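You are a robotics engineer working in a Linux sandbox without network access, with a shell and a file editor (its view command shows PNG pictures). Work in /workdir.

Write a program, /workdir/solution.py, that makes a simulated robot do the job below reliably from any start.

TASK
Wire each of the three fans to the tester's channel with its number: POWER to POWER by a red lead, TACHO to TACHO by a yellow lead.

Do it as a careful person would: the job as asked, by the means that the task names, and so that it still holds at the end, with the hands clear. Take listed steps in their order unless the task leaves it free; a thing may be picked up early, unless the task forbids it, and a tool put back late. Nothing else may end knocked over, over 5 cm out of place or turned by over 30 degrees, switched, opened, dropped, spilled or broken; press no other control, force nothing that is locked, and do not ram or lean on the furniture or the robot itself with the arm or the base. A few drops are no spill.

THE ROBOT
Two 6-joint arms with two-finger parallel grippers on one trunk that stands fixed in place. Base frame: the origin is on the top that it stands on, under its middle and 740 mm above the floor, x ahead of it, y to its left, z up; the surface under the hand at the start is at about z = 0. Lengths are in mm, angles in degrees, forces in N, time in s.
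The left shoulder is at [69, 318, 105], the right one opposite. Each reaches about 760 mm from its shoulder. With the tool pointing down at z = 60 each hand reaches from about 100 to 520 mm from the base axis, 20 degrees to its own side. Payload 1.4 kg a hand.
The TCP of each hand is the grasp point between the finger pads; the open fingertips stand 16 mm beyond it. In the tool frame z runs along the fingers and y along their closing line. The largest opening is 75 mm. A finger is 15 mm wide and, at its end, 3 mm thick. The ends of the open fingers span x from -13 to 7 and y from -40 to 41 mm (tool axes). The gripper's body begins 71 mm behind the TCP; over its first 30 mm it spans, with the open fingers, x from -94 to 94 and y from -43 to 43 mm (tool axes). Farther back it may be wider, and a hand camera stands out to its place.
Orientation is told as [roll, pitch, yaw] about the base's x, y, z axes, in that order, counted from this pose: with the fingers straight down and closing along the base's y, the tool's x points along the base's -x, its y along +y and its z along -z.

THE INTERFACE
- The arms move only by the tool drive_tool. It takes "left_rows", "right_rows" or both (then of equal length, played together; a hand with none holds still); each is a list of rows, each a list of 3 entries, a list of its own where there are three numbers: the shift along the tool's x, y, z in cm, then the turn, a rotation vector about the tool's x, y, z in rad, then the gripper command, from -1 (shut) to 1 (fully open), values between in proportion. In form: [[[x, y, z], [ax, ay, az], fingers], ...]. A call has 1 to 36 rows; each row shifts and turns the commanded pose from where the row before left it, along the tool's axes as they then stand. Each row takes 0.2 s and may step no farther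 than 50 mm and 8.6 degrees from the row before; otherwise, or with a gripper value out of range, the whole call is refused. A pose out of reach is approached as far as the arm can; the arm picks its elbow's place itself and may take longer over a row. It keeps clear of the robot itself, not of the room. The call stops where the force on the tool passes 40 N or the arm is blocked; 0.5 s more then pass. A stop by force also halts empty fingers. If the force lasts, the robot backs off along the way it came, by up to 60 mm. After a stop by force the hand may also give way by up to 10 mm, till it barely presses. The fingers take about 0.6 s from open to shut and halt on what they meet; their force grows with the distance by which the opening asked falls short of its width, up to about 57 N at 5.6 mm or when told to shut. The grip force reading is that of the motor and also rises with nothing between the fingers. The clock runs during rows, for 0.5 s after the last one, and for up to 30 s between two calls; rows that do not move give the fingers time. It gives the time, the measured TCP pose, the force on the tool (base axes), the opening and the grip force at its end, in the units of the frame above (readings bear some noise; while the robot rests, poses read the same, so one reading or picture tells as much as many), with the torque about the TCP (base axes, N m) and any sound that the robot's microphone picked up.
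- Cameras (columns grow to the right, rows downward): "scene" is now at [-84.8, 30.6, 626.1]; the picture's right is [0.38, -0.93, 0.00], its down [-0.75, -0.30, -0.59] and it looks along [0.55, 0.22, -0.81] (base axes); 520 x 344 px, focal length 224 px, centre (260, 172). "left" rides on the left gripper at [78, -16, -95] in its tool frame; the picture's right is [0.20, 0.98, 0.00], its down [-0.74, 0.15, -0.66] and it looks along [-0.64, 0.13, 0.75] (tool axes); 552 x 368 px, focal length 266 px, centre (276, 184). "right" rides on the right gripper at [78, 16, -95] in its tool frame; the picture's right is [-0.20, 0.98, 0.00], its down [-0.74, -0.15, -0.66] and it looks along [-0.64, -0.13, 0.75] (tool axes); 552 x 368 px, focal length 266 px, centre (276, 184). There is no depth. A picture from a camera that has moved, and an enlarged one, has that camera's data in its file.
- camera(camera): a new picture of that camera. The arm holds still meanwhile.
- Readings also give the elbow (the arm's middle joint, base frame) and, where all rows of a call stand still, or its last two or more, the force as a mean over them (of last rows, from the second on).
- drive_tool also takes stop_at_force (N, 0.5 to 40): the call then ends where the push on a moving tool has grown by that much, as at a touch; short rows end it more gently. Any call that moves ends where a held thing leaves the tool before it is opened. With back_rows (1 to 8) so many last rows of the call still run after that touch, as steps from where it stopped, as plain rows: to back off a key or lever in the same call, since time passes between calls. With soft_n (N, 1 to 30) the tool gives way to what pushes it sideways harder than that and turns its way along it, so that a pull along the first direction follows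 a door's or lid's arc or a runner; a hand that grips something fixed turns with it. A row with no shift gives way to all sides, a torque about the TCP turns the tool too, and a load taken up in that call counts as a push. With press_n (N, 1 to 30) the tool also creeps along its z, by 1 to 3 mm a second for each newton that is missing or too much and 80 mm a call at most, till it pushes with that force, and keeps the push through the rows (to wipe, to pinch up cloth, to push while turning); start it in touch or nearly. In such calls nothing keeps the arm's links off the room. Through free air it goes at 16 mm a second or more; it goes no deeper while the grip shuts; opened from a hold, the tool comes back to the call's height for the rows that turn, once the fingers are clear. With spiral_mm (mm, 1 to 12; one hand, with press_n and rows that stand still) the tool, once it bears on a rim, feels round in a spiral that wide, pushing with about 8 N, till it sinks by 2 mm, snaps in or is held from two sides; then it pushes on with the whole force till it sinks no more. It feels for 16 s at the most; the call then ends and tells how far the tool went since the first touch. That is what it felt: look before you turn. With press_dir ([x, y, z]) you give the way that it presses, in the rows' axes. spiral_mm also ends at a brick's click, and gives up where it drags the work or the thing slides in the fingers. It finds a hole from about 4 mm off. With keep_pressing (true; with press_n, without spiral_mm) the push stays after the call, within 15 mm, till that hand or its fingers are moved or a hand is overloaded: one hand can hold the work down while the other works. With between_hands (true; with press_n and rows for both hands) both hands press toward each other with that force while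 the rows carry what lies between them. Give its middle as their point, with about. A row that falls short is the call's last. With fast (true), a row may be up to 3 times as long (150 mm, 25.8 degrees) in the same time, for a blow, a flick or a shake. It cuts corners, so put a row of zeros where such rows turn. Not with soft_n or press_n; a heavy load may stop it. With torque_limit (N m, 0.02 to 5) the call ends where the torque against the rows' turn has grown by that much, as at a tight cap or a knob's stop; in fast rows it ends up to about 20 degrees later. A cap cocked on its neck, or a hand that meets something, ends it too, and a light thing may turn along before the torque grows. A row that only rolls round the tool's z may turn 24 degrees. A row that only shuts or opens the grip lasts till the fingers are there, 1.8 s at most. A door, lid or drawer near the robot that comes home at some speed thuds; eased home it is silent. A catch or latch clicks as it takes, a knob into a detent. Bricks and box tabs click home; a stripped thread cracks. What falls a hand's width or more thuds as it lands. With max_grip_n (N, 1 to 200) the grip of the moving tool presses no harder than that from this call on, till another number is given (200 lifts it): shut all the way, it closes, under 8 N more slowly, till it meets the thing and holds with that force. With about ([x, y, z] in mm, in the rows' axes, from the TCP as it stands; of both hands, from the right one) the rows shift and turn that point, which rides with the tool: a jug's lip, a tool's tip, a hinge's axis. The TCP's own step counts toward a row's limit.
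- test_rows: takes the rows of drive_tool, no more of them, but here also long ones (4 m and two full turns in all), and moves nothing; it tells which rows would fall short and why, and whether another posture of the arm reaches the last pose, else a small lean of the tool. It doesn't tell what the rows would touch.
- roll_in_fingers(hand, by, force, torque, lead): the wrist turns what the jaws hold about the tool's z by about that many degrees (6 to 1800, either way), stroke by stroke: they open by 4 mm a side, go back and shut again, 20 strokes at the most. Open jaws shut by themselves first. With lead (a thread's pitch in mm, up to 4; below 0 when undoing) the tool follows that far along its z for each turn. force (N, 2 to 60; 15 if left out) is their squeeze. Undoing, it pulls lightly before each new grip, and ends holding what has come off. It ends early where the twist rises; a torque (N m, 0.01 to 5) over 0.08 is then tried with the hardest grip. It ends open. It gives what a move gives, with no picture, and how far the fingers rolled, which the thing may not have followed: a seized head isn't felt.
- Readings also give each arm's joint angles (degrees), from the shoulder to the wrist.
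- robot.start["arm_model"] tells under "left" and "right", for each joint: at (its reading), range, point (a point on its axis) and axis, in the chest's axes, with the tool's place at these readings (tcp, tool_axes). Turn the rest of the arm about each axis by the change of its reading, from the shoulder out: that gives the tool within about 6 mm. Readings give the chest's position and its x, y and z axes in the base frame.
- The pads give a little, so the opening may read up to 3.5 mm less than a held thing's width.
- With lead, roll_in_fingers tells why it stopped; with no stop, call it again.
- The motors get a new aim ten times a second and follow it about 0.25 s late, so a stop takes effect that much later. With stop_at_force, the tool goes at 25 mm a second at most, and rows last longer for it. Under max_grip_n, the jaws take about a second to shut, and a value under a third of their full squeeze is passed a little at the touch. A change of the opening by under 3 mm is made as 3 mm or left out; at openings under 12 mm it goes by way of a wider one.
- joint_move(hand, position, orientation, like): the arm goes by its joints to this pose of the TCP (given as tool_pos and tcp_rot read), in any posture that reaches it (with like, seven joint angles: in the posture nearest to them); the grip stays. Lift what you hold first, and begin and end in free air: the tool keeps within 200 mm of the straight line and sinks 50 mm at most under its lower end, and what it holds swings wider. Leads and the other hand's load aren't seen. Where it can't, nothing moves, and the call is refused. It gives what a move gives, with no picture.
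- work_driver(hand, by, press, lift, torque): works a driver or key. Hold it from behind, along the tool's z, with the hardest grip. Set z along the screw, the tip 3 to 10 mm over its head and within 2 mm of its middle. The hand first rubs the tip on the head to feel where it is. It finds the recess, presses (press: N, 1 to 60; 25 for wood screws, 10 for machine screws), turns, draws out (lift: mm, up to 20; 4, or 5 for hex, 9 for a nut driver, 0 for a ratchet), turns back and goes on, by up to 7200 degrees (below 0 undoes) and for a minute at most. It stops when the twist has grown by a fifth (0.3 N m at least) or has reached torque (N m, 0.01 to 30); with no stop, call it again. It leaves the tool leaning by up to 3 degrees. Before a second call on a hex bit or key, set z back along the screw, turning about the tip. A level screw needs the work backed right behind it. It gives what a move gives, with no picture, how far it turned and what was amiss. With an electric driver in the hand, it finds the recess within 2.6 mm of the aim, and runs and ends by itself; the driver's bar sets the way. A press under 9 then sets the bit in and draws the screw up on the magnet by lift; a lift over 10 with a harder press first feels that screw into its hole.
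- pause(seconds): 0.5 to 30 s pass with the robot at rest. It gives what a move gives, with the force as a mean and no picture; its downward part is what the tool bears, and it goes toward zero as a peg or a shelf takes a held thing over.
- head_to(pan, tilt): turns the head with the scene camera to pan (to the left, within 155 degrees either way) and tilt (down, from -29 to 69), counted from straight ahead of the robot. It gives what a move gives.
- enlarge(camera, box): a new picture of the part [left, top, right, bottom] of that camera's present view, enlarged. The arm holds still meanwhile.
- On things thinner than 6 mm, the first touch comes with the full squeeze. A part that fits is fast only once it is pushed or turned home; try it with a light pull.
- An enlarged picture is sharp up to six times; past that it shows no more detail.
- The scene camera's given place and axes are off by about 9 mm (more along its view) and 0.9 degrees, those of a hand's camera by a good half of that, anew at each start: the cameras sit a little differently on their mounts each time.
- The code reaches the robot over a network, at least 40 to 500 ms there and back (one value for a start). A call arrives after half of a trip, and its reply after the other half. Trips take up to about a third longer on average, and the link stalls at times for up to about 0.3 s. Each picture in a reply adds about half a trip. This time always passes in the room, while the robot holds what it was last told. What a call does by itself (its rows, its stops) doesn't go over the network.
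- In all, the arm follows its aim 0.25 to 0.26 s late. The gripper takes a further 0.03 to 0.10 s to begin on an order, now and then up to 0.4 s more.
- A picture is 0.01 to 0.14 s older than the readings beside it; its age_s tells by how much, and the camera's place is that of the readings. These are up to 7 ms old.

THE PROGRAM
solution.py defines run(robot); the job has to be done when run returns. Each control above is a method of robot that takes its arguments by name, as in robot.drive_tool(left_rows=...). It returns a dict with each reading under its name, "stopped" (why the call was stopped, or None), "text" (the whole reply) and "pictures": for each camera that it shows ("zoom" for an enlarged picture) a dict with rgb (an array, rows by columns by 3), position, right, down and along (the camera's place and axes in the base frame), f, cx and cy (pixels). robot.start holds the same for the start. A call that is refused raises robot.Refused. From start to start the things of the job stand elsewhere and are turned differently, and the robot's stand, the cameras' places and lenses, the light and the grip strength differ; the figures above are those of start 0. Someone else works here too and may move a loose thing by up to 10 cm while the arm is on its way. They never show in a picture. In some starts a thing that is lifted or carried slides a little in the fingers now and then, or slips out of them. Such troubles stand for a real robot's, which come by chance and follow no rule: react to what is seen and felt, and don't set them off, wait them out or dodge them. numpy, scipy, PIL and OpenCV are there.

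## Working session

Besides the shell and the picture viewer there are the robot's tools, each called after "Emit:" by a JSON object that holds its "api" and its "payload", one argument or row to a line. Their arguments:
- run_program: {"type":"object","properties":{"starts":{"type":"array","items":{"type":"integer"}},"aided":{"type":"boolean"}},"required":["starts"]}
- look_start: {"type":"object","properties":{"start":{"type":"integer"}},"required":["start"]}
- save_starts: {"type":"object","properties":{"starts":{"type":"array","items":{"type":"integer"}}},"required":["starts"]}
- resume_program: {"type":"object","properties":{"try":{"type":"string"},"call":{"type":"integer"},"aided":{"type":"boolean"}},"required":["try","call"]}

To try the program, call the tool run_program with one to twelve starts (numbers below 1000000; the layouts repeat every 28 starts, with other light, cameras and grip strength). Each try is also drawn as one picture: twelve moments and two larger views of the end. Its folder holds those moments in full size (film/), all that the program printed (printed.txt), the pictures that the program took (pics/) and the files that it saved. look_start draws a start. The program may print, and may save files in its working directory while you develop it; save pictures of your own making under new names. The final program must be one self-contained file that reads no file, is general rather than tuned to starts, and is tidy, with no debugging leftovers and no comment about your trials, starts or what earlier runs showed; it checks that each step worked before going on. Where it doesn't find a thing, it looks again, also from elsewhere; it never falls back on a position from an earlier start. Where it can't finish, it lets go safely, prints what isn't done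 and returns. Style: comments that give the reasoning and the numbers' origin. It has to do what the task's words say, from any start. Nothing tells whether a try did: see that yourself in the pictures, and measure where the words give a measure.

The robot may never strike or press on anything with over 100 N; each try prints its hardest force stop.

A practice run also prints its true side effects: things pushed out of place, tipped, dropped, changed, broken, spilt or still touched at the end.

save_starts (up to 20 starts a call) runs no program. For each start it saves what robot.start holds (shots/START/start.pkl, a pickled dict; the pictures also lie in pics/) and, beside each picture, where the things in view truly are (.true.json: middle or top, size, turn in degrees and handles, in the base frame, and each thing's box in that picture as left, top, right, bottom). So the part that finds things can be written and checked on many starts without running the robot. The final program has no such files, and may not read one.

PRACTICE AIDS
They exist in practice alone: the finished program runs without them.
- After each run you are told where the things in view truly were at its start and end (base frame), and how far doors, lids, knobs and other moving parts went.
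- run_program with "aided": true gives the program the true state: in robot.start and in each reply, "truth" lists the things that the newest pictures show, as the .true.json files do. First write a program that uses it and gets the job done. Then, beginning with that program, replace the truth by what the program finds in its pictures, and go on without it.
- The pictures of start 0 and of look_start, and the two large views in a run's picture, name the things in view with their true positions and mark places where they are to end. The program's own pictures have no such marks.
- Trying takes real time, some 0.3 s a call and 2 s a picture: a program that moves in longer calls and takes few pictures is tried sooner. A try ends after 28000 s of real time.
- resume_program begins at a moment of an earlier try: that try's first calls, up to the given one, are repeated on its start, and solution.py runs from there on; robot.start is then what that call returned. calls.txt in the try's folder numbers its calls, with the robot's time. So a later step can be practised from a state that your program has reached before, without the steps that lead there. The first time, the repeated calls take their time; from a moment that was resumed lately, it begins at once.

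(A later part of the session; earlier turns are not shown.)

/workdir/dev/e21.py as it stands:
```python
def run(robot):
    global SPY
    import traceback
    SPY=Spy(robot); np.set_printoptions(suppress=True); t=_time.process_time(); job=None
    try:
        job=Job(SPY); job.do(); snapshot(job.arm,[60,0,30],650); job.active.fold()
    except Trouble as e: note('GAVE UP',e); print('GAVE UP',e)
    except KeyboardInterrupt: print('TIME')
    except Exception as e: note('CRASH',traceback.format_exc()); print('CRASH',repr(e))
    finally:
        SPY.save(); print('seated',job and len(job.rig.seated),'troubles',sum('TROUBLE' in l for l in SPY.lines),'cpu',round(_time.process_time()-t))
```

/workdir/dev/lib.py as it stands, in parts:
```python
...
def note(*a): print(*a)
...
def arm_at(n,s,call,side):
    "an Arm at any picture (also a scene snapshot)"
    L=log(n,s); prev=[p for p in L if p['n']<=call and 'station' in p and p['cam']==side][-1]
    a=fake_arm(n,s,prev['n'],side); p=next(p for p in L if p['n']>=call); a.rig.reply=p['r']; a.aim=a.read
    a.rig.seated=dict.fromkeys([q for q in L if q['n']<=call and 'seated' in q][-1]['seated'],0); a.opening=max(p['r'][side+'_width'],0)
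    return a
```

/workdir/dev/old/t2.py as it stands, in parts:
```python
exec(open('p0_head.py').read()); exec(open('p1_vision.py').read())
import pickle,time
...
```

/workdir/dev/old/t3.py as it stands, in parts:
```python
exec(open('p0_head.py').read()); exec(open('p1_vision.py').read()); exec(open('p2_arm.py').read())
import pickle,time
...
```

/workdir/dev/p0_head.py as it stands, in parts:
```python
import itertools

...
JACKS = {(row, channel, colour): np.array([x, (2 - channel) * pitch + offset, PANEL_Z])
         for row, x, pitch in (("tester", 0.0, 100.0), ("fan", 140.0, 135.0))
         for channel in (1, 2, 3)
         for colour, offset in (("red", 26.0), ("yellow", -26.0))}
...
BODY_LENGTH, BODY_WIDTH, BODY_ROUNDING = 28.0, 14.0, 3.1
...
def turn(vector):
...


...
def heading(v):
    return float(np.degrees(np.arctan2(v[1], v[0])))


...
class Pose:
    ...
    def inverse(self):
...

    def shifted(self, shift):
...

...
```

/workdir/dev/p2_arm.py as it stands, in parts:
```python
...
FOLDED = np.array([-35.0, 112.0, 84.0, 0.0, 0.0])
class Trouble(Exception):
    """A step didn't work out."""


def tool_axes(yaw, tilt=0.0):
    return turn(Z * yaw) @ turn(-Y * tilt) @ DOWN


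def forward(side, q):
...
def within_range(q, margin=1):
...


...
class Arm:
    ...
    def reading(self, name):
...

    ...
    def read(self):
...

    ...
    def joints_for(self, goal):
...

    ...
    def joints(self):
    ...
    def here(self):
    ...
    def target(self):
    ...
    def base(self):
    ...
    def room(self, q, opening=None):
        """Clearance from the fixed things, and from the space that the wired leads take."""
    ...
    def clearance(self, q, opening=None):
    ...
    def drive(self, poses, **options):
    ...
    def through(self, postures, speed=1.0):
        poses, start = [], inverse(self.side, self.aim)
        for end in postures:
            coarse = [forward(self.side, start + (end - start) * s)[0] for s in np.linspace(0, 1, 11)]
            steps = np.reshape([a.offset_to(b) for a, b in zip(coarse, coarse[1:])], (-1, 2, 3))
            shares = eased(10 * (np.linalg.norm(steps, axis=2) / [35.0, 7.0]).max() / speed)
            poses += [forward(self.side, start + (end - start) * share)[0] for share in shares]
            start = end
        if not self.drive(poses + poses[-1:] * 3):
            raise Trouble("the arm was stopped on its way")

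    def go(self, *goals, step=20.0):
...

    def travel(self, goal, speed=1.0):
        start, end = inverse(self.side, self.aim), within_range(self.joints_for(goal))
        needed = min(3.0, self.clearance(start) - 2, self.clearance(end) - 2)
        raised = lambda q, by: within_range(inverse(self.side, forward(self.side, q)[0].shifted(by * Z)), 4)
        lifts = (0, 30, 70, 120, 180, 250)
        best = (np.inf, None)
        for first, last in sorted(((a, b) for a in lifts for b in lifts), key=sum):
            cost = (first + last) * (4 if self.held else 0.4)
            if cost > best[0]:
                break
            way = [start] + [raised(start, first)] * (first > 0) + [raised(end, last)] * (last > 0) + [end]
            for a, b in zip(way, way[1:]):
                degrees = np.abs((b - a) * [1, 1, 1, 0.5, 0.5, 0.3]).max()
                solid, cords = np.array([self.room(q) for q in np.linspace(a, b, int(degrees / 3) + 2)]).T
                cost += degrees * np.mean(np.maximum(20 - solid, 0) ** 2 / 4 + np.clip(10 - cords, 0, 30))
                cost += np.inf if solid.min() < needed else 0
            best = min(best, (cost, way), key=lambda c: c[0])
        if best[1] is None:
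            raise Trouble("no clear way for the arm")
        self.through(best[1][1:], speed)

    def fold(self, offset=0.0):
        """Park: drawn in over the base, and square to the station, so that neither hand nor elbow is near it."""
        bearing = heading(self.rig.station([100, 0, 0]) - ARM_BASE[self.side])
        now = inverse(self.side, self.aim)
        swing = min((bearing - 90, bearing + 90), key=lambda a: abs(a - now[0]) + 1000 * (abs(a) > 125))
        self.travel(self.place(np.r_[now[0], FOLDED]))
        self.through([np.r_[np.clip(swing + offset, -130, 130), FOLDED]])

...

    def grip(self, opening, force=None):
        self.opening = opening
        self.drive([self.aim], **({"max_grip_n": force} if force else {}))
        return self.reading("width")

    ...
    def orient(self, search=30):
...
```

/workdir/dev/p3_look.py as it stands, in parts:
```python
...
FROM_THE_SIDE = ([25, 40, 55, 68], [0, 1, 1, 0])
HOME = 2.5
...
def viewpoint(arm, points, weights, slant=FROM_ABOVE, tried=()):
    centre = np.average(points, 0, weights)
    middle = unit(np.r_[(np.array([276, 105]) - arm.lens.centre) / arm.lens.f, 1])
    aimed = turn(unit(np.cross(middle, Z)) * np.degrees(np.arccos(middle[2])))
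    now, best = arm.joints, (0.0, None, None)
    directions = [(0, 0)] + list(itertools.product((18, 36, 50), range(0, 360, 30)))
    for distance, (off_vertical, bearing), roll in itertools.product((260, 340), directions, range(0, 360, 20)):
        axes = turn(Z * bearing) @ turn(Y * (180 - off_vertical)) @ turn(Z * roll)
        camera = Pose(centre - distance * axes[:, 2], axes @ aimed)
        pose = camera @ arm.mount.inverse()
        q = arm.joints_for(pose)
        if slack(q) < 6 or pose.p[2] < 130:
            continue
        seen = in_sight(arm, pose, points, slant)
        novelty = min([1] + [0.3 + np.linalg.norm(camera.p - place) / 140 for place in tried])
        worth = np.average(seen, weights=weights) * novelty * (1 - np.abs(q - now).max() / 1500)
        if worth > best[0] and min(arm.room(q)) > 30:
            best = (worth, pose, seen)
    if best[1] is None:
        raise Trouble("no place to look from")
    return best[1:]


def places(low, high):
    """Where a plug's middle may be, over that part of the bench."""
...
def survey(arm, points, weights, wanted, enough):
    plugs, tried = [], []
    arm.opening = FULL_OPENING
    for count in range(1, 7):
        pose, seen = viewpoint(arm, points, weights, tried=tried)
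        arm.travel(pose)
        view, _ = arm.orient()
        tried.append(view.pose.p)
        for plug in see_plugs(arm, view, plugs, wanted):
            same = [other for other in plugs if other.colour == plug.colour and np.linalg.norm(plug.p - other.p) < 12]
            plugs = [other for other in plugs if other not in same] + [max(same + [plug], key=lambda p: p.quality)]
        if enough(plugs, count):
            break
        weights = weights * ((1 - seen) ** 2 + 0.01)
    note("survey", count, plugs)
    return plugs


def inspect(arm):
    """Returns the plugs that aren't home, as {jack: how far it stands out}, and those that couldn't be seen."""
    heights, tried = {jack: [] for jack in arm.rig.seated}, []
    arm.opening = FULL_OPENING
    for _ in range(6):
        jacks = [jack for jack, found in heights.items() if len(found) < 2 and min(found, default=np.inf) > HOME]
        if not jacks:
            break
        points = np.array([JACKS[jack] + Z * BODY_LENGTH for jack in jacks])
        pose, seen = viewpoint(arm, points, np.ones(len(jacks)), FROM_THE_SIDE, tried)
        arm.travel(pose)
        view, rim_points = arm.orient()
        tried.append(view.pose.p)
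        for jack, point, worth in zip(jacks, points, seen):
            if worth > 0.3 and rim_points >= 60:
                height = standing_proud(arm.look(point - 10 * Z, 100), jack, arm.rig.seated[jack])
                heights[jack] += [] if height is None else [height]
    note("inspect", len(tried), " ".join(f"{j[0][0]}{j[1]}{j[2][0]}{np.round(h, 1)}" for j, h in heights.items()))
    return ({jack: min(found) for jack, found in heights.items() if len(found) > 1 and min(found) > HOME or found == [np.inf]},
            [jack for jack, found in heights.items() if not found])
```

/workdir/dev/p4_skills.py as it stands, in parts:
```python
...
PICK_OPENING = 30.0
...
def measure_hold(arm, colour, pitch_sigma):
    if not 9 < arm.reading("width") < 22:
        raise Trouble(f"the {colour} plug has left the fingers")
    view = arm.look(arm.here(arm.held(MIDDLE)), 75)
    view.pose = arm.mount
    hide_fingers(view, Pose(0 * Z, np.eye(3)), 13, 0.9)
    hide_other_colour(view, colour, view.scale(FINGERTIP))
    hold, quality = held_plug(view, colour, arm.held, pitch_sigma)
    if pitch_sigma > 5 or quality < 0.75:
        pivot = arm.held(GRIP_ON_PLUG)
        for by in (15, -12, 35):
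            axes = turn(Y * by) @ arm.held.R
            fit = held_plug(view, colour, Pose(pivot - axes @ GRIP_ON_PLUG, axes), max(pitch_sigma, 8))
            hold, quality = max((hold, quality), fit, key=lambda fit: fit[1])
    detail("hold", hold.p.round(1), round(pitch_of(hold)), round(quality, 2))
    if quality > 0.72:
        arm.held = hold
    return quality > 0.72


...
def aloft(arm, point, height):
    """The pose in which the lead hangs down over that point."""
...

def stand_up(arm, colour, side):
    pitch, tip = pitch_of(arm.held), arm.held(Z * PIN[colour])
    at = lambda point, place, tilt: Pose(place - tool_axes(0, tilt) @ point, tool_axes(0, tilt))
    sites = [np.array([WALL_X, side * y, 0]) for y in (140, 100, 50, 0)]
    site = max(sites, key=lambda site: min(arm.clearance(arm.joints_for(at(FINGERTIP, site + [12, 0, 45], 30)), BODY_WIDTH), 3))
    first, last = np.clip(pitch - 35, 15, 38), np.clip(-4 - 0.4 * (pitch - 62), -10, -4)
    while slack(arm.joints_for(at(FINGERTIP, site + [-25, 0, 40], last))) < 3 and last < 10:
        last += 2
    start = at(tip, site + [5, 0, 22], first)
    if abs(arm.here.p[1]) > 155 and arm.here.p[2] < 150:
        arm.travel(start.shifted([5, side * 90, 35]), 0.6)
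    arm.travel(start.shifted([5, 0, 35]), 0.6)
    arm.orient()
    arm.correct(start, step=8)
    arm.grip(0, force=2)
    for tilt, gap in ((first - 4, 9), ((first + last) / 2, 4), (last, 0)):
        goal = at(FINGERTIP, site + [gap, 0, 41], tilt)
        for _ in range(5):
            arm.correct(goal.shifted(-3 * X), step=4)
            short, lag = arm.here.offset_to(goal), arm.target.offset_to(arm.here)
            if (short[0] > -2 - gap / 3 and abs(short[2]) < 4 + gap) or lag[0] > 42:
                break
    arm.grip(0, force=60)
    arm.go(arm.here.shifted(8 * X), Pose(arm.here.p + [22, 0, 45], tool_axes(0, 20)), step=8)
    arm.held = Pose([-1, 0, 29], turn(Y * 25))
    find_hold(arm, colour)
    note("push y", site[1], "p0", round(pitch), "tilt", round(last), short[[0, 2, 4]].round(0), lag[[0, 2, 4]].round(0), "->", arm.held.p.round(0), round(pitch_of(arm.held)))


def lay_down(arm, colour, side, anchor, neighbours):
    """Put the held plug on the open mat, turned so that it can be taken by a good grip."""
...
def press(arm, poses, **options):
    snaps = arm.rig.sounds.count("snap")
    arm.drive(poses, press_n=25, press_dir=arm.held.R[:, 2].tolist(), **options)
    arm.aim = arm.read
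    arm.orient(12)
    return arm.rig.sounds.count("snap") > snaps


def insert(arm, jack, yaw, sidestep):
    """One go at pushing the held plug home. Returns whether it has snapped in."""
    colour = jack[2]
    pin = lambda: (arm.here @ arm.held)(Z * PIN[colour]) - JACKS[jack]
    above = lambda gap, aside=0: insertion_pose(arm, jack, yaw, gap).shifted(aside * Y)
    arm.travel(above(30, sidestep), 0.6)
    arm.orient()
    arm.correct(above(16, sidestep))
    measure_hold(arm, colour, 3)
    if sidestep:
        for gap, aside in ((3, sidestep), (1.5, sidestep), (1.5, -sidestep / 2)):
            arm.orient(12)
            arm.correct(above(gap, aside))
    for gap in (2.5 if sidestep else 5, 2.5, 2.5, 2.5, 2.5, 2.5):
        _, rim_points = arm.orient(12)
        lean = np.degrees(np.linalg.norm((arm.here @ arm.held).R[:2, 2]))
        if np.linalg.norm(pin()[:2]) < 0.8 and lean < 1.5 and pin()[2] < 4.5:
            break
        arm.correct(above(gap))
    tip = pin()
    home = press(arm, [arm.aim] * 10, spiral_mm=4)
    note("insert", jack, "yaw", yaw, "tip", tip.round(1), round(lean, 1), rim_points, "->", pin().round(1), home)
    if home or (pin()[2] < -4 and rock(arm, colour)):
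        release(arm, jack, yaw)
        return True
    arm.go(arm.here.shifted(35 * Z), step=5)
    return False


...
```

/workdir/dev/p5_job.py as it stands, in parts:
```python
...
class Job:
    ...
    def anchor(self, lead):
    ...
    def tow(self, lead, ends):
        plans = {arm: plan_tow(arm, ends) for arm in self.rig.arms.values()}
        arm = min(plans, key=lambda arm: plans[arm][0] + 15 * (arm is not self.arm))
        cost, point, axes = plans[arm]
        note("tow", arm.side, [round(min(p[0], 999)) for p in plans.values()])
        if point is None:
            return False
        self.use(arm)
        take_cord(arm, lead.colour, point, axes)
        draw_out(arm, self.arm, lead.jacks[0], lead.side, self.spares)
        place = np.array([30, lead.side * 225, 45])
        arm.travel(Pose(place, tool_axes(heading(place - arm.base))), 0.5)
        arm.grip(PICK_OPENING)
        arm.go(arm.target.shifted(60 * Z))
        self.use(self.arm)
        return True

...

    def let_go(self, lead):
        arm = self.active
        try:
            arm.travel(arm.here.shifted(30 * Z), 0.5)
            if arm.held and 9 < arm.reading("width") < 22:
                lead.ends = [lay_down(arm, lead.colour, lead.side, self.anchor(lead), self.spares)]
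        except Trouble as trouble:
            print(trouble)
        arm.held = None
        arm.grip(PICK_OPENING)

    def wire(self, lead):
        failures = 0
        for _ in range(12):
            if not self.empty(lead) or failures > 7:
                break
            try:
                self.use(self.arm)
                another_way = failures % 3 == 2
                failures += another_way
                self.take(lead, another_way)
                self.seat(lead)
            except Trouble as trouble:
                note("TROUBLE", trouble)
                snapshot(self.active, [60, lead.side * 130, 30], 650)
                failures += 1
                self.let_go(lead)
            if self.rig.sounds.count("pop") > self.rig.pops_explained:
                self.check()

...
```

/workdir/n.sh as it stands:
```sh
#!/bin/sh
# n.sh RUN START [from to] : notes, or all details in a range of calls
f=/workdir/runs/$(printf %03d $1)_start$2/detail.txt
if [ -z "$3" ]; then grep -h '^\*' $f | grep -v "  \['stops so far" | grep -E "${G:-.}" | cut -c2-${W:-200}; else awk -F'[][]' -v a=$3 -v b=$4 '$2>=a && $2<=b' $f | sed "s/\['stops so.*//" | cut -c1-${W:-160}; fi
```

```bash
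cd /workdir/dev; cp -r . /tmp/dev_028; python3 - <<'E'
import re
s=open('p2_arm.py').read()
a=s.index("    def travel(self, goal, speed=1.0):"); b=s.index("    def fold(self")
s=s[:a]+'''    def detours(self, q):
        """Postures by way of which the arm may leave or reach q, each with its cost."""
        pose, lift_cost = forward(self.side, q)[0], 4 if self.held else 0.4
        found = [(0, q), (5000, np.r_[q[0], FOLDED])]
        for up, inward in ((30, 0), (70, 0), (120, 0), (180, 0), (250, 0), (20, 60), (90, 120), (180, 190)):
            aside = inverse(self.side, pose.shifted(turn(Z * q[0]) @ [-inward, 0, up]))
            found.append((up * lift_cost + inward * 15, within_range(aside, 4)))
        return [(cost, tuple(posture)) for cost, posture in found]

    def route(self, goal):
        start, end = tuple(inverse(self.side, self.aim)), tuple(within_range(self.joints_for(goal)))
        needed = min(3.0, self.clearance(start) - 2, self.clearance(end) - 2)

        @functools.lru_cache(None)
        def strain(a, b):
            degrees = np.abs(np.subtract(b, a) * [1, 1, 1, 0.5, 0.5, 0.3]).max()
            solid, cords = np.array([self.room(q) for q in np.linspace(a, b, int(degrees / 3) + 2)]).T
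            nearness = np.maximum(20 - solid, 0) ** 2 / 4 + np.clip(10 - cords, 0, 30)
            return degrees * nearness.mean() if solid.min() >= needed else np.inf

        best = (np.inf, None)
        ways = [(a + b, [start, first, last, end]) for a, first in self.detours(start) for b, last in self.detours(end)]
        for cost, way in sorted(ways):
            for leg in (0, 2, 1):
                if cost < best[0]:
                    cost += strain(way[leg], way[leg + 1])
            best = min(best, (cost, way), key=lambda option: option[0])
        if best[1] is None:
            raise Trouble("no clear way for the arm")
        return [np.array(b) for a, b in zip(best[1], best[1][1:]) if a != b]

    def travel(self, goal, speed=1.0):
        self.through(self.route(goal), speed)

'''+s[b:]
s=s.replace("        if not self.drive(poses + poses[-1:] * 3):\n            raise Trouble(\"the arm was stopped on its way\")","        if not self.drive(poses + poses[-1:] * 3):\n            raise Trouble(\"the arm was stopped on its way\")")
open('p2_arm.py','w').write(s)
s=open('p0_head.py').read()
s=s.replace("import itertools","import functools\nimport itertools")
open('p0_head.py','w').write(s)
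s=open('p4_skills.py').read()
s=s.replace('''    arm.drive(poses, press_n=25, press_dir=arm.held.R[:, 2].tolist(), **options)
''','''    along = arm.held.R[:, 2].tolist()
    if arm.drive(poses, press_n=25, press_dir=along, **options):
        arm.drive([arm.aim] * 7, press_n=1, press_dir=along)
''')
open('p4_skills.py','w').write(s)
E
cat > /tmp/t5.py <<'E'
exec(open('/workdir/dev/lib.py').read())
def show(a,goal,name):
    t=time.time()
    try: r=a.route(goal); print(name,round(time.time()-t,2),'s',a.joints.round(),[q.round().tolist() for q in r])
    except Trouble as e: print(name,e,round(time.time()-t,2),a.joints.round(),a.joints_for(goal).round(),a.clearance(a.joints),a.clearance(a.joints_for(goal)))
for st,call in ((2,513),(10,522),(24,502)):
    a=arm_at(28,st,call,'left'); a.opening=75
    pts=places((-220,-420),(420,420)); w=0.01+(np.linalg.norm(pts[:,:2]-[100,-260],axis=1)<330)*np.where(-pts[:,1]>60,1,.1)
    show(a,viewpoint(a,pts,w)[0],st)
a=arm_at(28,8,207,'right')
jack=('fan',1,'red'); side=1
beyond = lambda direction, distance: (JACKS[jack] + turn(Z * direction) @ X * distance) * [1, 1, 0] + Z * BODY_WIDTH / 2
show(a,aloft(a,beyond(140,310),370),'8')
a=arm_at(28,9,256,'left'); place=np.array([30,225,45.]); a.held=None
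show(a,Pose(place, tool_axes(heading(place - a.base))),'9 255')
print(a.base, a.here.p)
E
python3 /tmp/t5.py; cd ..;  W=200 ./n.sh 28 9 205 300 | grep -v orient | grep -v doubt | head -80
```

```text
2 0.24 s [-106.  -35.  112.   84.    1.    1.] [[-32.0, 8.0, 77.0, 81.0, 21.0, -112.0], [-32.0, 21.0, 65.0, 80.0, 21.0, -112.0]]
10 0.34 s [-110.  -35.  112.   84.    1.    1.] [[70.0, -34.0, 85.0, 84.0, -1.0, -114.0], [-47.0, 17.0, 66.0, 78.0, 4.0, -112.0]]
24 0.21 s [-107.  -35.  112.   83.    0.    0.] [[-81.0, 6.0, 93.0, 77.0, -42.0, 100.0], [-81.0, 20.0, 81.0, 76.0, -42.0, 100.0]]
8 0.07 s [65.  8. 52. 64.  0.  4.] [[101.0, -32.0, 67.0, 84.0, 0.0, 5.0], [101.0, -29.0, 77.0, 75.0, 0.0, 5.0]]
9 255 0.24 s [-95. -43. 117.  59.   2.   2.] [[-95.0, -51.0, 111.0, 72.0, 2.0, 2.0], [-69.0, 35.0, 60.0, 82.0, 1.0, 2.0], [-69.0, 35.0, 76.0, 66.0, 1.0, 2.0]]
[185.00602752 569.05828288 105.        ] [ 35.32389711 444.09326529 219.18096738]
[206] drive r t402.4 [-18.  73.  91.] yaw 0 tilt 28 F[0.0, -1.1, 0.9] w12.9   
[208] drive r t403.9 [-18.  74.  86.] yaw 0 tilt 27 F[1.3, 0.4, 0.3] w12.9   
[210] drive r t405.5 [-17.  74.  87.] yaw 0 tilt 28 F[0.5, -1.0, 0.1] w12.9   
[212] drive r t416.0 [-18.  73.  71.] yaw -0 tilt 29 F[-2.4, -1.4, -1.7] w12.9 {'press_n': 25, 'spiral_mm': 4} stopped in row 10 (right hand): it sank and bears again, or is held from two sides; the c
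*[213] insert ('tester', 1, 'yellow') yaw 0 tip [0.5 0.3 2.1] 0.1 405 -> [  1.1  -0.  -13.7] True
[214] drive r t417.3 [-18.  72.  70.] yaw -0 tilt 29 F[0.0, -0.3, 0.7] w25.8   
[215] drive r t420.7 [-63.  72. 135.] yaw -0 tilt 29 F[0.5, 1.3, -0.9] w25.8   
*[216] TROUBLE no clear way for the arm
[218] drive r t424.2 [-63.  71. 162.] yaw -0 tilt 28 F[-1.0, 0.6, -1.5] w39.9   
[219] drive r t425.2 [-63.  71. 162.] yaw -0 tilt 28 F[-0.5, 0.1, -1.6] w30.0   
[220] drive r t430.8 [ 26. 195. 219.] yaw -71 tilt -19 F[-0.4, -0.2, -1.3] w75.0   
*[226] survey 1 [r(343,201,8)@-69q96]
*[226] TROUBLE no clear way for the arm
[228] drive r t437.0 [ 24. 195. 246.] yaw -71 tilt -19 F[-1.6, 0.5, -2.1] w39.9   
[229] drive r t438.0 [ 24. 195. 246.] yaw -71 tilt -19 F[-0.3, -0.3, 0.0] w30.0   
[230] drive r t440.0 [ 27. 195. 218.] yaw -71 tilt -19 F[1.5, -0.9, -0.1] w75.0   
*[235] survey 1 [r(344,201,8)@-69q93]
*[235] tow left [8, 29]
[236] drive r t448.0 [-123.  116.  188.] yaw -13 tilt 18 F[0.8, 0.4, 1.2] w75.0   
[237] drive r t452.8 [-190.  264.  189.] yaw 66 tilt 18 F[-0.7, -0.1, -0.3] w75.0   
[238] drive l t454.2 [319. 558. 194.] yaw -9 tilt 19 F[-0.1, 0.4, 0.4] w75.0   
[239] drive l t455.7 [319. 558. 194.] yaw -9 tilt 19 F[0.0, 0.7, -0.4] w75.0   
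[241] drive l t463.5 [134.  80. 260.] yaw 9 tilt -36 F[-2.0, 2.0, -1.4] w75.0   
[243] drive l t470.3 [324. 254.  52.] yaw -54 tilt -0 F[2.1, -0.9, 0.8] w39.9   
[245] drive l t472.5 [322. 255.  32.] yaw -54 tilt 0 F[0.3, -0.2, 0.6] w30.0   
[247] drive l t474.1 [320. 253.  30.] yaw -54 tilt 0 F[1.3, 0.7, 1.0] w30.0   
[249] drive l t476.3 [320. 253.  13.] yaw -54 tilt 0 F[1.5, -0.9, 4.4] w30.0   
[250] drive l t477.5 [319. 252.  13.] yaw -54 tilt 0 F[2.7, 0.7, 4.6] w30.0   
[251] drive l t479.3 [321. 254.  13.] yaw -54 tilt 0 F[-5.6, 2.5, 2.9] w1.8 {'max_grip_n': 30}  
[252] drive l t481.6 [319. 254.  44.] yaw -54 tilt -1 F[-0.1, -0.1, -0.1] w2.4   
*[252] cord [319. 254.   2.] yaw -54 tilt/lean [-0.  0.] 2.4
*[252] draw out to [ 15. 378.   7.] 120 0
[253] drive l t488.7 [232. 328. 368.] yaw -79 tilt 54 F[0.1, -0.9, 0.1] w2.4   
[254] drive l t494.9 [ 26. 456. 369.] yaw -145 tilt 55 F[1.0, -0.6, 0.1] w2.4   
[255] drive l t500.1 [ 35. 444. 219.] yaw -140 tilt 44 F[-1.1, -0.4, 0.7] w2.4   
*[255] TROUBLE no clear way for the arm
[257] drive l t502.6 [ 37. 443. 247.] yaw -141 tilt 44 F[-1.2, 0.6, -1.7] w2.4   
*[258] drive l t503.7 [ 36. 443. 247.] yaw -141 tilt 44 F[0.2, 1.3, -0.8] w29.4   ['heard=thud']
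[259] drive l t506.3 [ 96. 489. 190.] yaw -138 tilt 16 F[1.1, 0.6, -0.6] w29.4   
[260] drive l t513.5 [304. 551. 189.] yaw -8 tilt 16 F[1.3, -0.3, 1.5] w29.4   
[261] drive r t521.6 [ 25. 196. 219.] yaw -70 tilt -19 F[-0.5, 0.5, -0.6] w75.0   
[267] drive r t529.0 [ 76. 132. 211.] yaw -134 tilt -37 F[-0.1, 0.5, -0.6] w75.0   
*[268] survey 2 [r(43,428,7)@-146q100]
[269] drive r t537.7 [ 51. 412.  94.] yaw 39 tilt 1 F[0.1, -0.9, 1.0] w39.9   
[270] drive r t540.3 [ 47. 424.  58.] yaw 46 tilt 1 F[0.4, 1.2, 0.6] w39.9   
[271] relocate r(42,431,15)@-146q99
*[271] grasp r(42,431,15)@-146q99 yaw 46 tilt/lean [3. 8.] cost 47
[272] drive r t542.3 [ 46. 428.  41.] yaw 46 tilt 2 F[1.1, 3.5, 0.4] w39.9   
[273] relocate r(42,431,16)@-146q99
[274] drive r t543.8 [ 46. 430.  42.] yaw 46 tilt 3 F[0.1, 2.7, 0.0] w30.0   
[275] drive r t545.0 [ 46. 431.  41.] yaw 46 tilt 3 F[0.3, 0.1, 0.5] w30.0   
[276] drive r t547.0 [ 46. 431.  26.] yaw 45 tilt 4 F[0.6, 1.4, 4.5] w30.0   
[276] descended [-0.5 -0.4 -6.  -0.3  0.4  0.2]
[277] drive r t549.5 [ 47. 431.  25.] yaw 45 tilt 4 F[1.0, 7.7, 4.7] w13.5 {'max_grip_n': 20}  
[278] drive r t551.1 [ 47. 432.  32.] yaw 46 tilt 4 F[-0.6, -3.0, -0.8] w13.5   
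[279] drive r t552.9 [ 46. 432.  57.] yaw 46 tilt 3 F[-0.7, 0.8, -0.3] w13.5   
[280] hold [18.4 -0.2  7.9] 94 0.92
*[280] draw out to [-52. 322.   7.] 140 86
[281] drive r t560.4 [ 13. 395. 363.] yaw 45 tilt 54 F[0.4, -1.0, -4.0] w13.5   
*[281] TROUBLE no clear way for the arm
[283] drive r t562.9 [ 14. 394. 387.] yaw 44 tilt 53 F[-0.9, -3.1, -7.1] w13.5   
*[283] lay r(-10,275,7)@150q0 pitch 94 cost 9
[284] drive r t571.5 [ -1. 276. 169.] yaw -30 tilt 4 F[-1.4, -3.4, -2.5] w13.5   
[285] drive r t574.3 [ -7. 273.  61.] yaw -30 tilt 4 F[0.1, -0.4, 0.6] w13.5   
[287] drive r t577.9 [ -9. 272.  23.] yaw -30 tilt 4 F[-0.6, -1.9, 3.4] w13.5   
[288] drive r t579.3 [ -9. 272.  24.] yaw -30 tilt 4 F[0.5, 1.0, 0.2] w30.6   
[289] drive r t581.7 [ -8. 272.  63.] yaw -30 tilt 3 F[-0.4, 0.1, -0.8] w30.6   
[290] drive r t582.6 [ -8. 272.  63.] yaw -30 tilt 3 F[0.7, 0.1, 0.0] w30.6   
*[290] tow right [4, 6]
[291] drive r t584.7 [ 40. 244.  49.] yaw -30 tilt -0 F[-1.2, -1.3, -0.7] w40.5   
[293] drive r t586.7 [ 43. 245.  31.] yaw -30 tilt -0 F[-0.5, 0.1, 0.9] w31.5   
[295] drive r t588.1 [ 43. 245.  27.] yaw -30 tilt -0 F[-0.2, 0.4, 0.0] w31.5   
[297] drive r t590.1 [ 43. 246.  19.] yaw -30 tilt 0 F[0.4, 1.7, 8.3] w31.5   
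[298] drive r t591.6 [ 43. 245.  19.] yaw -30 tilt 0 F[-0.5, 0.7, 11.9] w31.5   
[299] drive r t593.6 [ 43. 244.  19.] yaw -30 tilt 0 F[0.6, 0.3, 12.5] w0.0 {'max_grip_n': 30}  
[300] drive r t595.8 [ 44. 244.  42.] yaw -30 tilt -0 F[-0.4, -0.5, -1.2] w0.0   
*[300] cord [ 43. 245.   2.] yaw -30 tilt/lean [-0.  0.] 0.0
*[300] TROUBLE missed the red cord
```

```bash
cd /workdir/dev; python3 - <<'E'
s=open('p3_look.py').read()
s=s.replace("novelty = min([1] + [0.3 + np.linalg.norm(camera.p - place) / 140 for place in tried])","novelty = min([1] + [0.1 + np.linalg.norm(camera.p - place) / 120 for place in tried])")
old=s[s.index("    for _ in range(6):\n        jacks = [jack for jack, found in heights"):s.index("        arm.travel(pose)\n        view, rim_points = arm.orient()\n        tried.append(view.pose.p)\n        for jack, point")]
new='''    for count in range(10):
        jacks = [jack for jack, found in heights.items() if len(found) < 2 and min(found, default=np.inf) > HOME]
        if not jacks:
            break
        points = np.array([JACKS[jack] + Z * BODY_LENGTH for jack in jacks])
        weights = np.ones(len(jacks))
        weights[count % len(jacks)] += len(jacks) * (count > 1)
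        pose, seen = viewpoint(arm, points, weights, FROM_THE_SIDE, tried)
'''
s=s.replace(old,new).replace("if worth > 0.3 and rim_points >= 60","if worth > 0.15 and rim_points >= 60")
open('p3_look.py','w').write(s)
E
cat > /tmp/t6.py <<'E'
exec(open('/workdir/dev/lib.py').read())
for st,call,side in ((10,520,'left'),(14,600,'right'),(6,630,'right'),(9,750,'right')):
    a=arm_at(28,st,call,side); a.opening=75; a.held=None; a.rig.seated=dict.fromkeys(JACKS,0)
    jacks=list(JACKS); tried=[]; print(st,a.base.round())
    for count in range(10):
        if not jacks: break
        points = np.array([JACKS[jack] + Z * BODY_LENGTH for jack in jacks])
        weights = np.ones(len(jacks))
        weights[count % len(jacks)] += len(jacks) * (count > 1)
        t=time.time()
        pose, seen = viewpoint(a, points, weights, FROM_THE_SIDE, tried)
        tried.append((pose@a.mount).p)
        print('  ',tried[-1].round(),' '.join(f"{j[0][0]}{j[1]}{j[2][0]}:{w:.1f}" for j,w in zip(jacks,seen)),round(time.time()-t,1))
        jacks=[j for j,w in zip(jacks,seen) if w<0.3]
E
python3 /tmp/t6.py; cd ..; W=150 ./n.sh 28 10 536 556;  W=150 ./n.sh 28 14 605 640 | grep -v drive
```

```text
10 [-218.  105.  105.]
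   [-190.    0.  292.] t1r:1.0 t1y:1.0 t2r:1.0 t2y:1.0 t3r:1.0 t3y:0.0 f1r:0.0 f1y:0.0 f2r:0.0 f2y:0.7 f3r:0.6 f3y:0.5 0.1
   [-121.  173.  292.] t3y:0.0 f1r:1.0 f1y:1.0 f2r:0.9 0.1
   [-100.   46.  240.] t3y:1.0 0.1
14 [-207.    2.  105.]
   [-156. -130.  292.] t1r:0.0 t1y:0.0 t2r:0.0 t2y:1.0 t3r:0.8 t3y:0.0 f1r:0.0 f1y:0.0 f2r:0.7 f2y:0.9 f3r:0.0 f3y:0.0 0.1
   [-156.  143.  292.] t1r:0.0 t1y:0.9 t2r:1.0 t3y:0.0 f1r:0.0 f1y:0.9 f3r:0.0 f3y:0.0 0.1
   [-148.   70.  292.] t1r:0.0 t3y:1.0 f1r:0.9 f3r:0.7 f3y:0.5 0.1
   [-172.  226.  240.] t1r:1.0 0.1
6 [-216.    5.  105.]
   [-156. -130.  292.] t1r:0.0 t1y:0.0 t2r:1.0 t2y:1.0 t3r:0.8 t3y:0.0 f1r:0.0 f1y:0.0 f2r:0.7 f2y:0.9 f3r:0.0 f3y:0.0 0.1
   [-146.  141.  292.] t1r:0.0 t1y:0.7 t3y:0.0 f1r:0.0 f1y:0.9 f3r:0.0 f3y:0.0 0.1
   [-88.  70. 348.] t1r:0.0 t3y:0.0 f1r:0.9 f3r:0.0 f3y:0.0 0.1
   [-25. 111. 292.] t1r:0.0 t3y:1.0 f3r:0.9 f3y:0.8 0.1
   [-100.  -46.  240.] t1r:1.0 0.1
9 [-244.  151.  105.]
   [-156.  130.  292.] t1r:0.0 t1y:0.8 t2r:1.0 t2y:1.0 t3r:1.0 t3y:0.9 f1r:0.9 f1y:0.9 f2r:0.9 f2y:0.0 f3r:0.0 f3y:0.0 0.1
   [-155.  -42.  292.] t1r:1.0 f2y:0.9 f3r:0.9 f3y:0.8 0.1
[536] drive l t1044.8 [-292. -129.  392.] yaw -108 tilt 49 F[0.6, -0.9, 0.0] w30.1   
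*[536] TROUBLE no clear way for the arm
[538] drive l t1048.6 [-305. -179.  441.] yaw -108 tilt 58 F[-0.9, 0.9, -0.8] w74.3   
[539] drive l t1049.6 [-305. -179.  441.] yaw -108 tilt 58 F[0.1, -0.7, -0.2] w29.6   
[540] drive l t1058.3 [-49. -14. 294.] yaw 74 tilt -0 F[-0.5, -1.1, 1.2] w75.0   
[541] drive l t1060.9 [-46.   0. 257.] yaw 80 tilt -2 F[0.5, -0.8, 1.2] w75.0   
[542] orient 302
[543] proud ('fan', 2, 'red') -0.5 1.0
[544] proud ('fan', 2, 'yellow') -0.1 1.0
[545] drive l t1063.2 [-61.   5. 259.] yaw 80 tilt -2 F[1.3, -1.3, 1.3] w75.0   
[546] orient 308
[547] drive l t1065.0 [-63.   6. 257.] yaw 80 tilt -2 F[0.4, 0.3, 0.7] w75.0   
[548] orient 307
[549] drive l t1066.9 [-63.   6. 257.] yaw 80 tilt -2 F[0.1, 1.1, 1.2] w75.0   
[550] orient 302
[551] drive l t1068.7 [-64.   4. 257.] yaw 80 tilt -2 F[0.5, 0.6, -0.2] w75.0   
[552] orient 296
[553] drive l t1070.6 [-63.   5. 256.] yaw 80 tilt -2 F[-0.1, -1.0, 1.6] w75.0   
[554] orient 298
*[554] inspect 6 f2r[-0.5] t2r[] f1y[] t1y[] f1r[] t1r[] f2y[-0.1] t2y[] f3r[] t3r[]
[555] drive l t1078.8 [ 43. 255. 221.] yaw -81 tilt -13 F[-4.1, 0.1, -4.5] w75.0   
[556] drive l t1081.0 [ 48. 266. 219.] yaw -87 tilt -15 F[-1.2, -1.0, -0.2] w75.0   
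[606] orient 213
[608] orient 228
[610] orient 225
[612] orient 222
[615] orient 165
*[615] insert ('tester', 3, 'yellow') yaw 0 tip [-0.2  0.5  2.3] 0.2 222 -> [ -0.5   0.1 -13.2] True
[620] orient 326
[621] proud ('fan', 2, 'red') 0.3 1.0
[622] proud ('fan', 2, 'yellow') 0.6 1.0
[623] proud ('tester', 2, 'yellow') 0.0 1.0
[624] proud ('tester', 3, 'red') 0.7 0.97
[626] orient 312
[627] proud ('tester', 2, 'red') -0.2 1.0
[628] proud ('fan', 1, 'yellow') 0.4 0.96
[629] proud ('tester', 1, 'yellow') 1.0 0.99
[631] orient 393
[632] proud ('fan', 3, 'red') 0.8 0.98
[633] proud ('fan', 3, 'yellow') 0.7 1.0
[636] orient 401
[638] orient 413
[640] orient 414
*[640] inspect 6 f2r[0.3] t2r[-0.2] f1y[0.4] t1y[1.] f1r[] t1r[] f2y[0.6] t2y[0.] f3r[0.8] t3r[0.7] f3y[0.7] t3y[]
```

```bash
cd /workdir/dev; python3 - <<'E'
s=open('p0_head.py').read()
s=s.replace("import functools\n","import contextlib\nimport functools\n")
open('p0_head.py','w').write(s)
s=open('p2_arm.py').read()
s=s.replace('''    def grip(self, opening, force=None):''','''    def holds(self, thicker_than):
        return self.opening == 0 and thicker_than < self.reading("width") < 22

    def grip(self, opening, force=None):''')
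open('p2_arm.py','w').write(s)
s=open('p4_skills.py').read()
s=s.replace('''    if not 9 < arm.reading("width") < 22:
        raise Trouble(f"the {colour} plug has left''','''    if not arm.holds(9):
        raise Trouble(f"the {colour} plug has left''')
s=s.replace('''def stand_up(arm, colour, side):''','''def put_down(arm, side):
    place = np.array([30, side * 225, 45])
    arm.travel(Pose(place, tool_axes(heading(place - arm.base))), 0.5)
    arm.grip(PICK_OPENING)
    arm.go(arm.target.shifted(60 * Z))


def stand_up(arm, colour, side):''')
s=s.replace('''    arm.travel(above(30, sidestep), 0.6)
''','''    arm.grip(0, force=60)
    arm.travel(above(30, sidestep), 0.6)
''')
open('p4_skills.py','w').write(s)
s=open('p5_job.py').read()
s=s.replace('''        place = np.array([30, lead.side * 225, 45])
        arm.travel(Pose(place, tool_axes(heading(place - arm.base))), 0.5)
        arm.grip(PICK_OPENING)
        arm.go(arm.target.shifted(60 * Z))
''','''        put_down(arm, lead.side)
''')
s=s.replace("cost, point, axes = plans[arm]","_, point, axes = plans[arm]")
a=s.index("    def let_go(self, lead):"); b=s.index("    def wire(self, lead):")
s=s[:a]+'''    def let_go(self, lead):
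        arm = self.active
        with contextlib.suppress(*SETBACKS):
            if arm.holds(1):
                arm.grip(0, force=30)
            arm.travel(arm.here.shifted(30 * Z), 0.5)
            if arm.held and arm.holds(9):
                lead.ends = [lay_down(arm, lead.colour, lead.side, self.anchor(lead), self.spares)]
        with contextlib.suppress(*SETBACKS):
            if arm.holds(1):
                put_down(arm, lead.side)
        arm.held = None
        arm.grip(PICK_OPENING)

'''+s[b:]
s=s.replace('''            except Trouble as trouble:
                note("TROUBLE", trouble)''','''            except SETBACKS as trouble:
                note("TROUBLE", trouble)
                note("EXC", "" if isinstance(trouble, Trouble) else __import__("traceback").format_exc())
                print(f"{lead.colour} lead {lead.channel}: {trouble}")''')
s=s.replace('''                except Trouble as trouble:
                    note("TROUBLE outside", trouble)''','''                except SETBACKS as trouble:
                    note("TROUBLE outside", trouble)''')
open('p5_job.py','w').write(s)
s=open('p0_head.py').read()
s=s.replace('''    """A step didn't work out."""
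''','''    """A step didn't work out."""


SETBACKS = (Trouble, ValueError, cv2.error)
''')
open('p0_head.py','w').write(s)
E
sh mk.sh e21.py; python3 names.py ../solution.py
```

```text
undefined {'SETBACKS'}
unused ['run']
```

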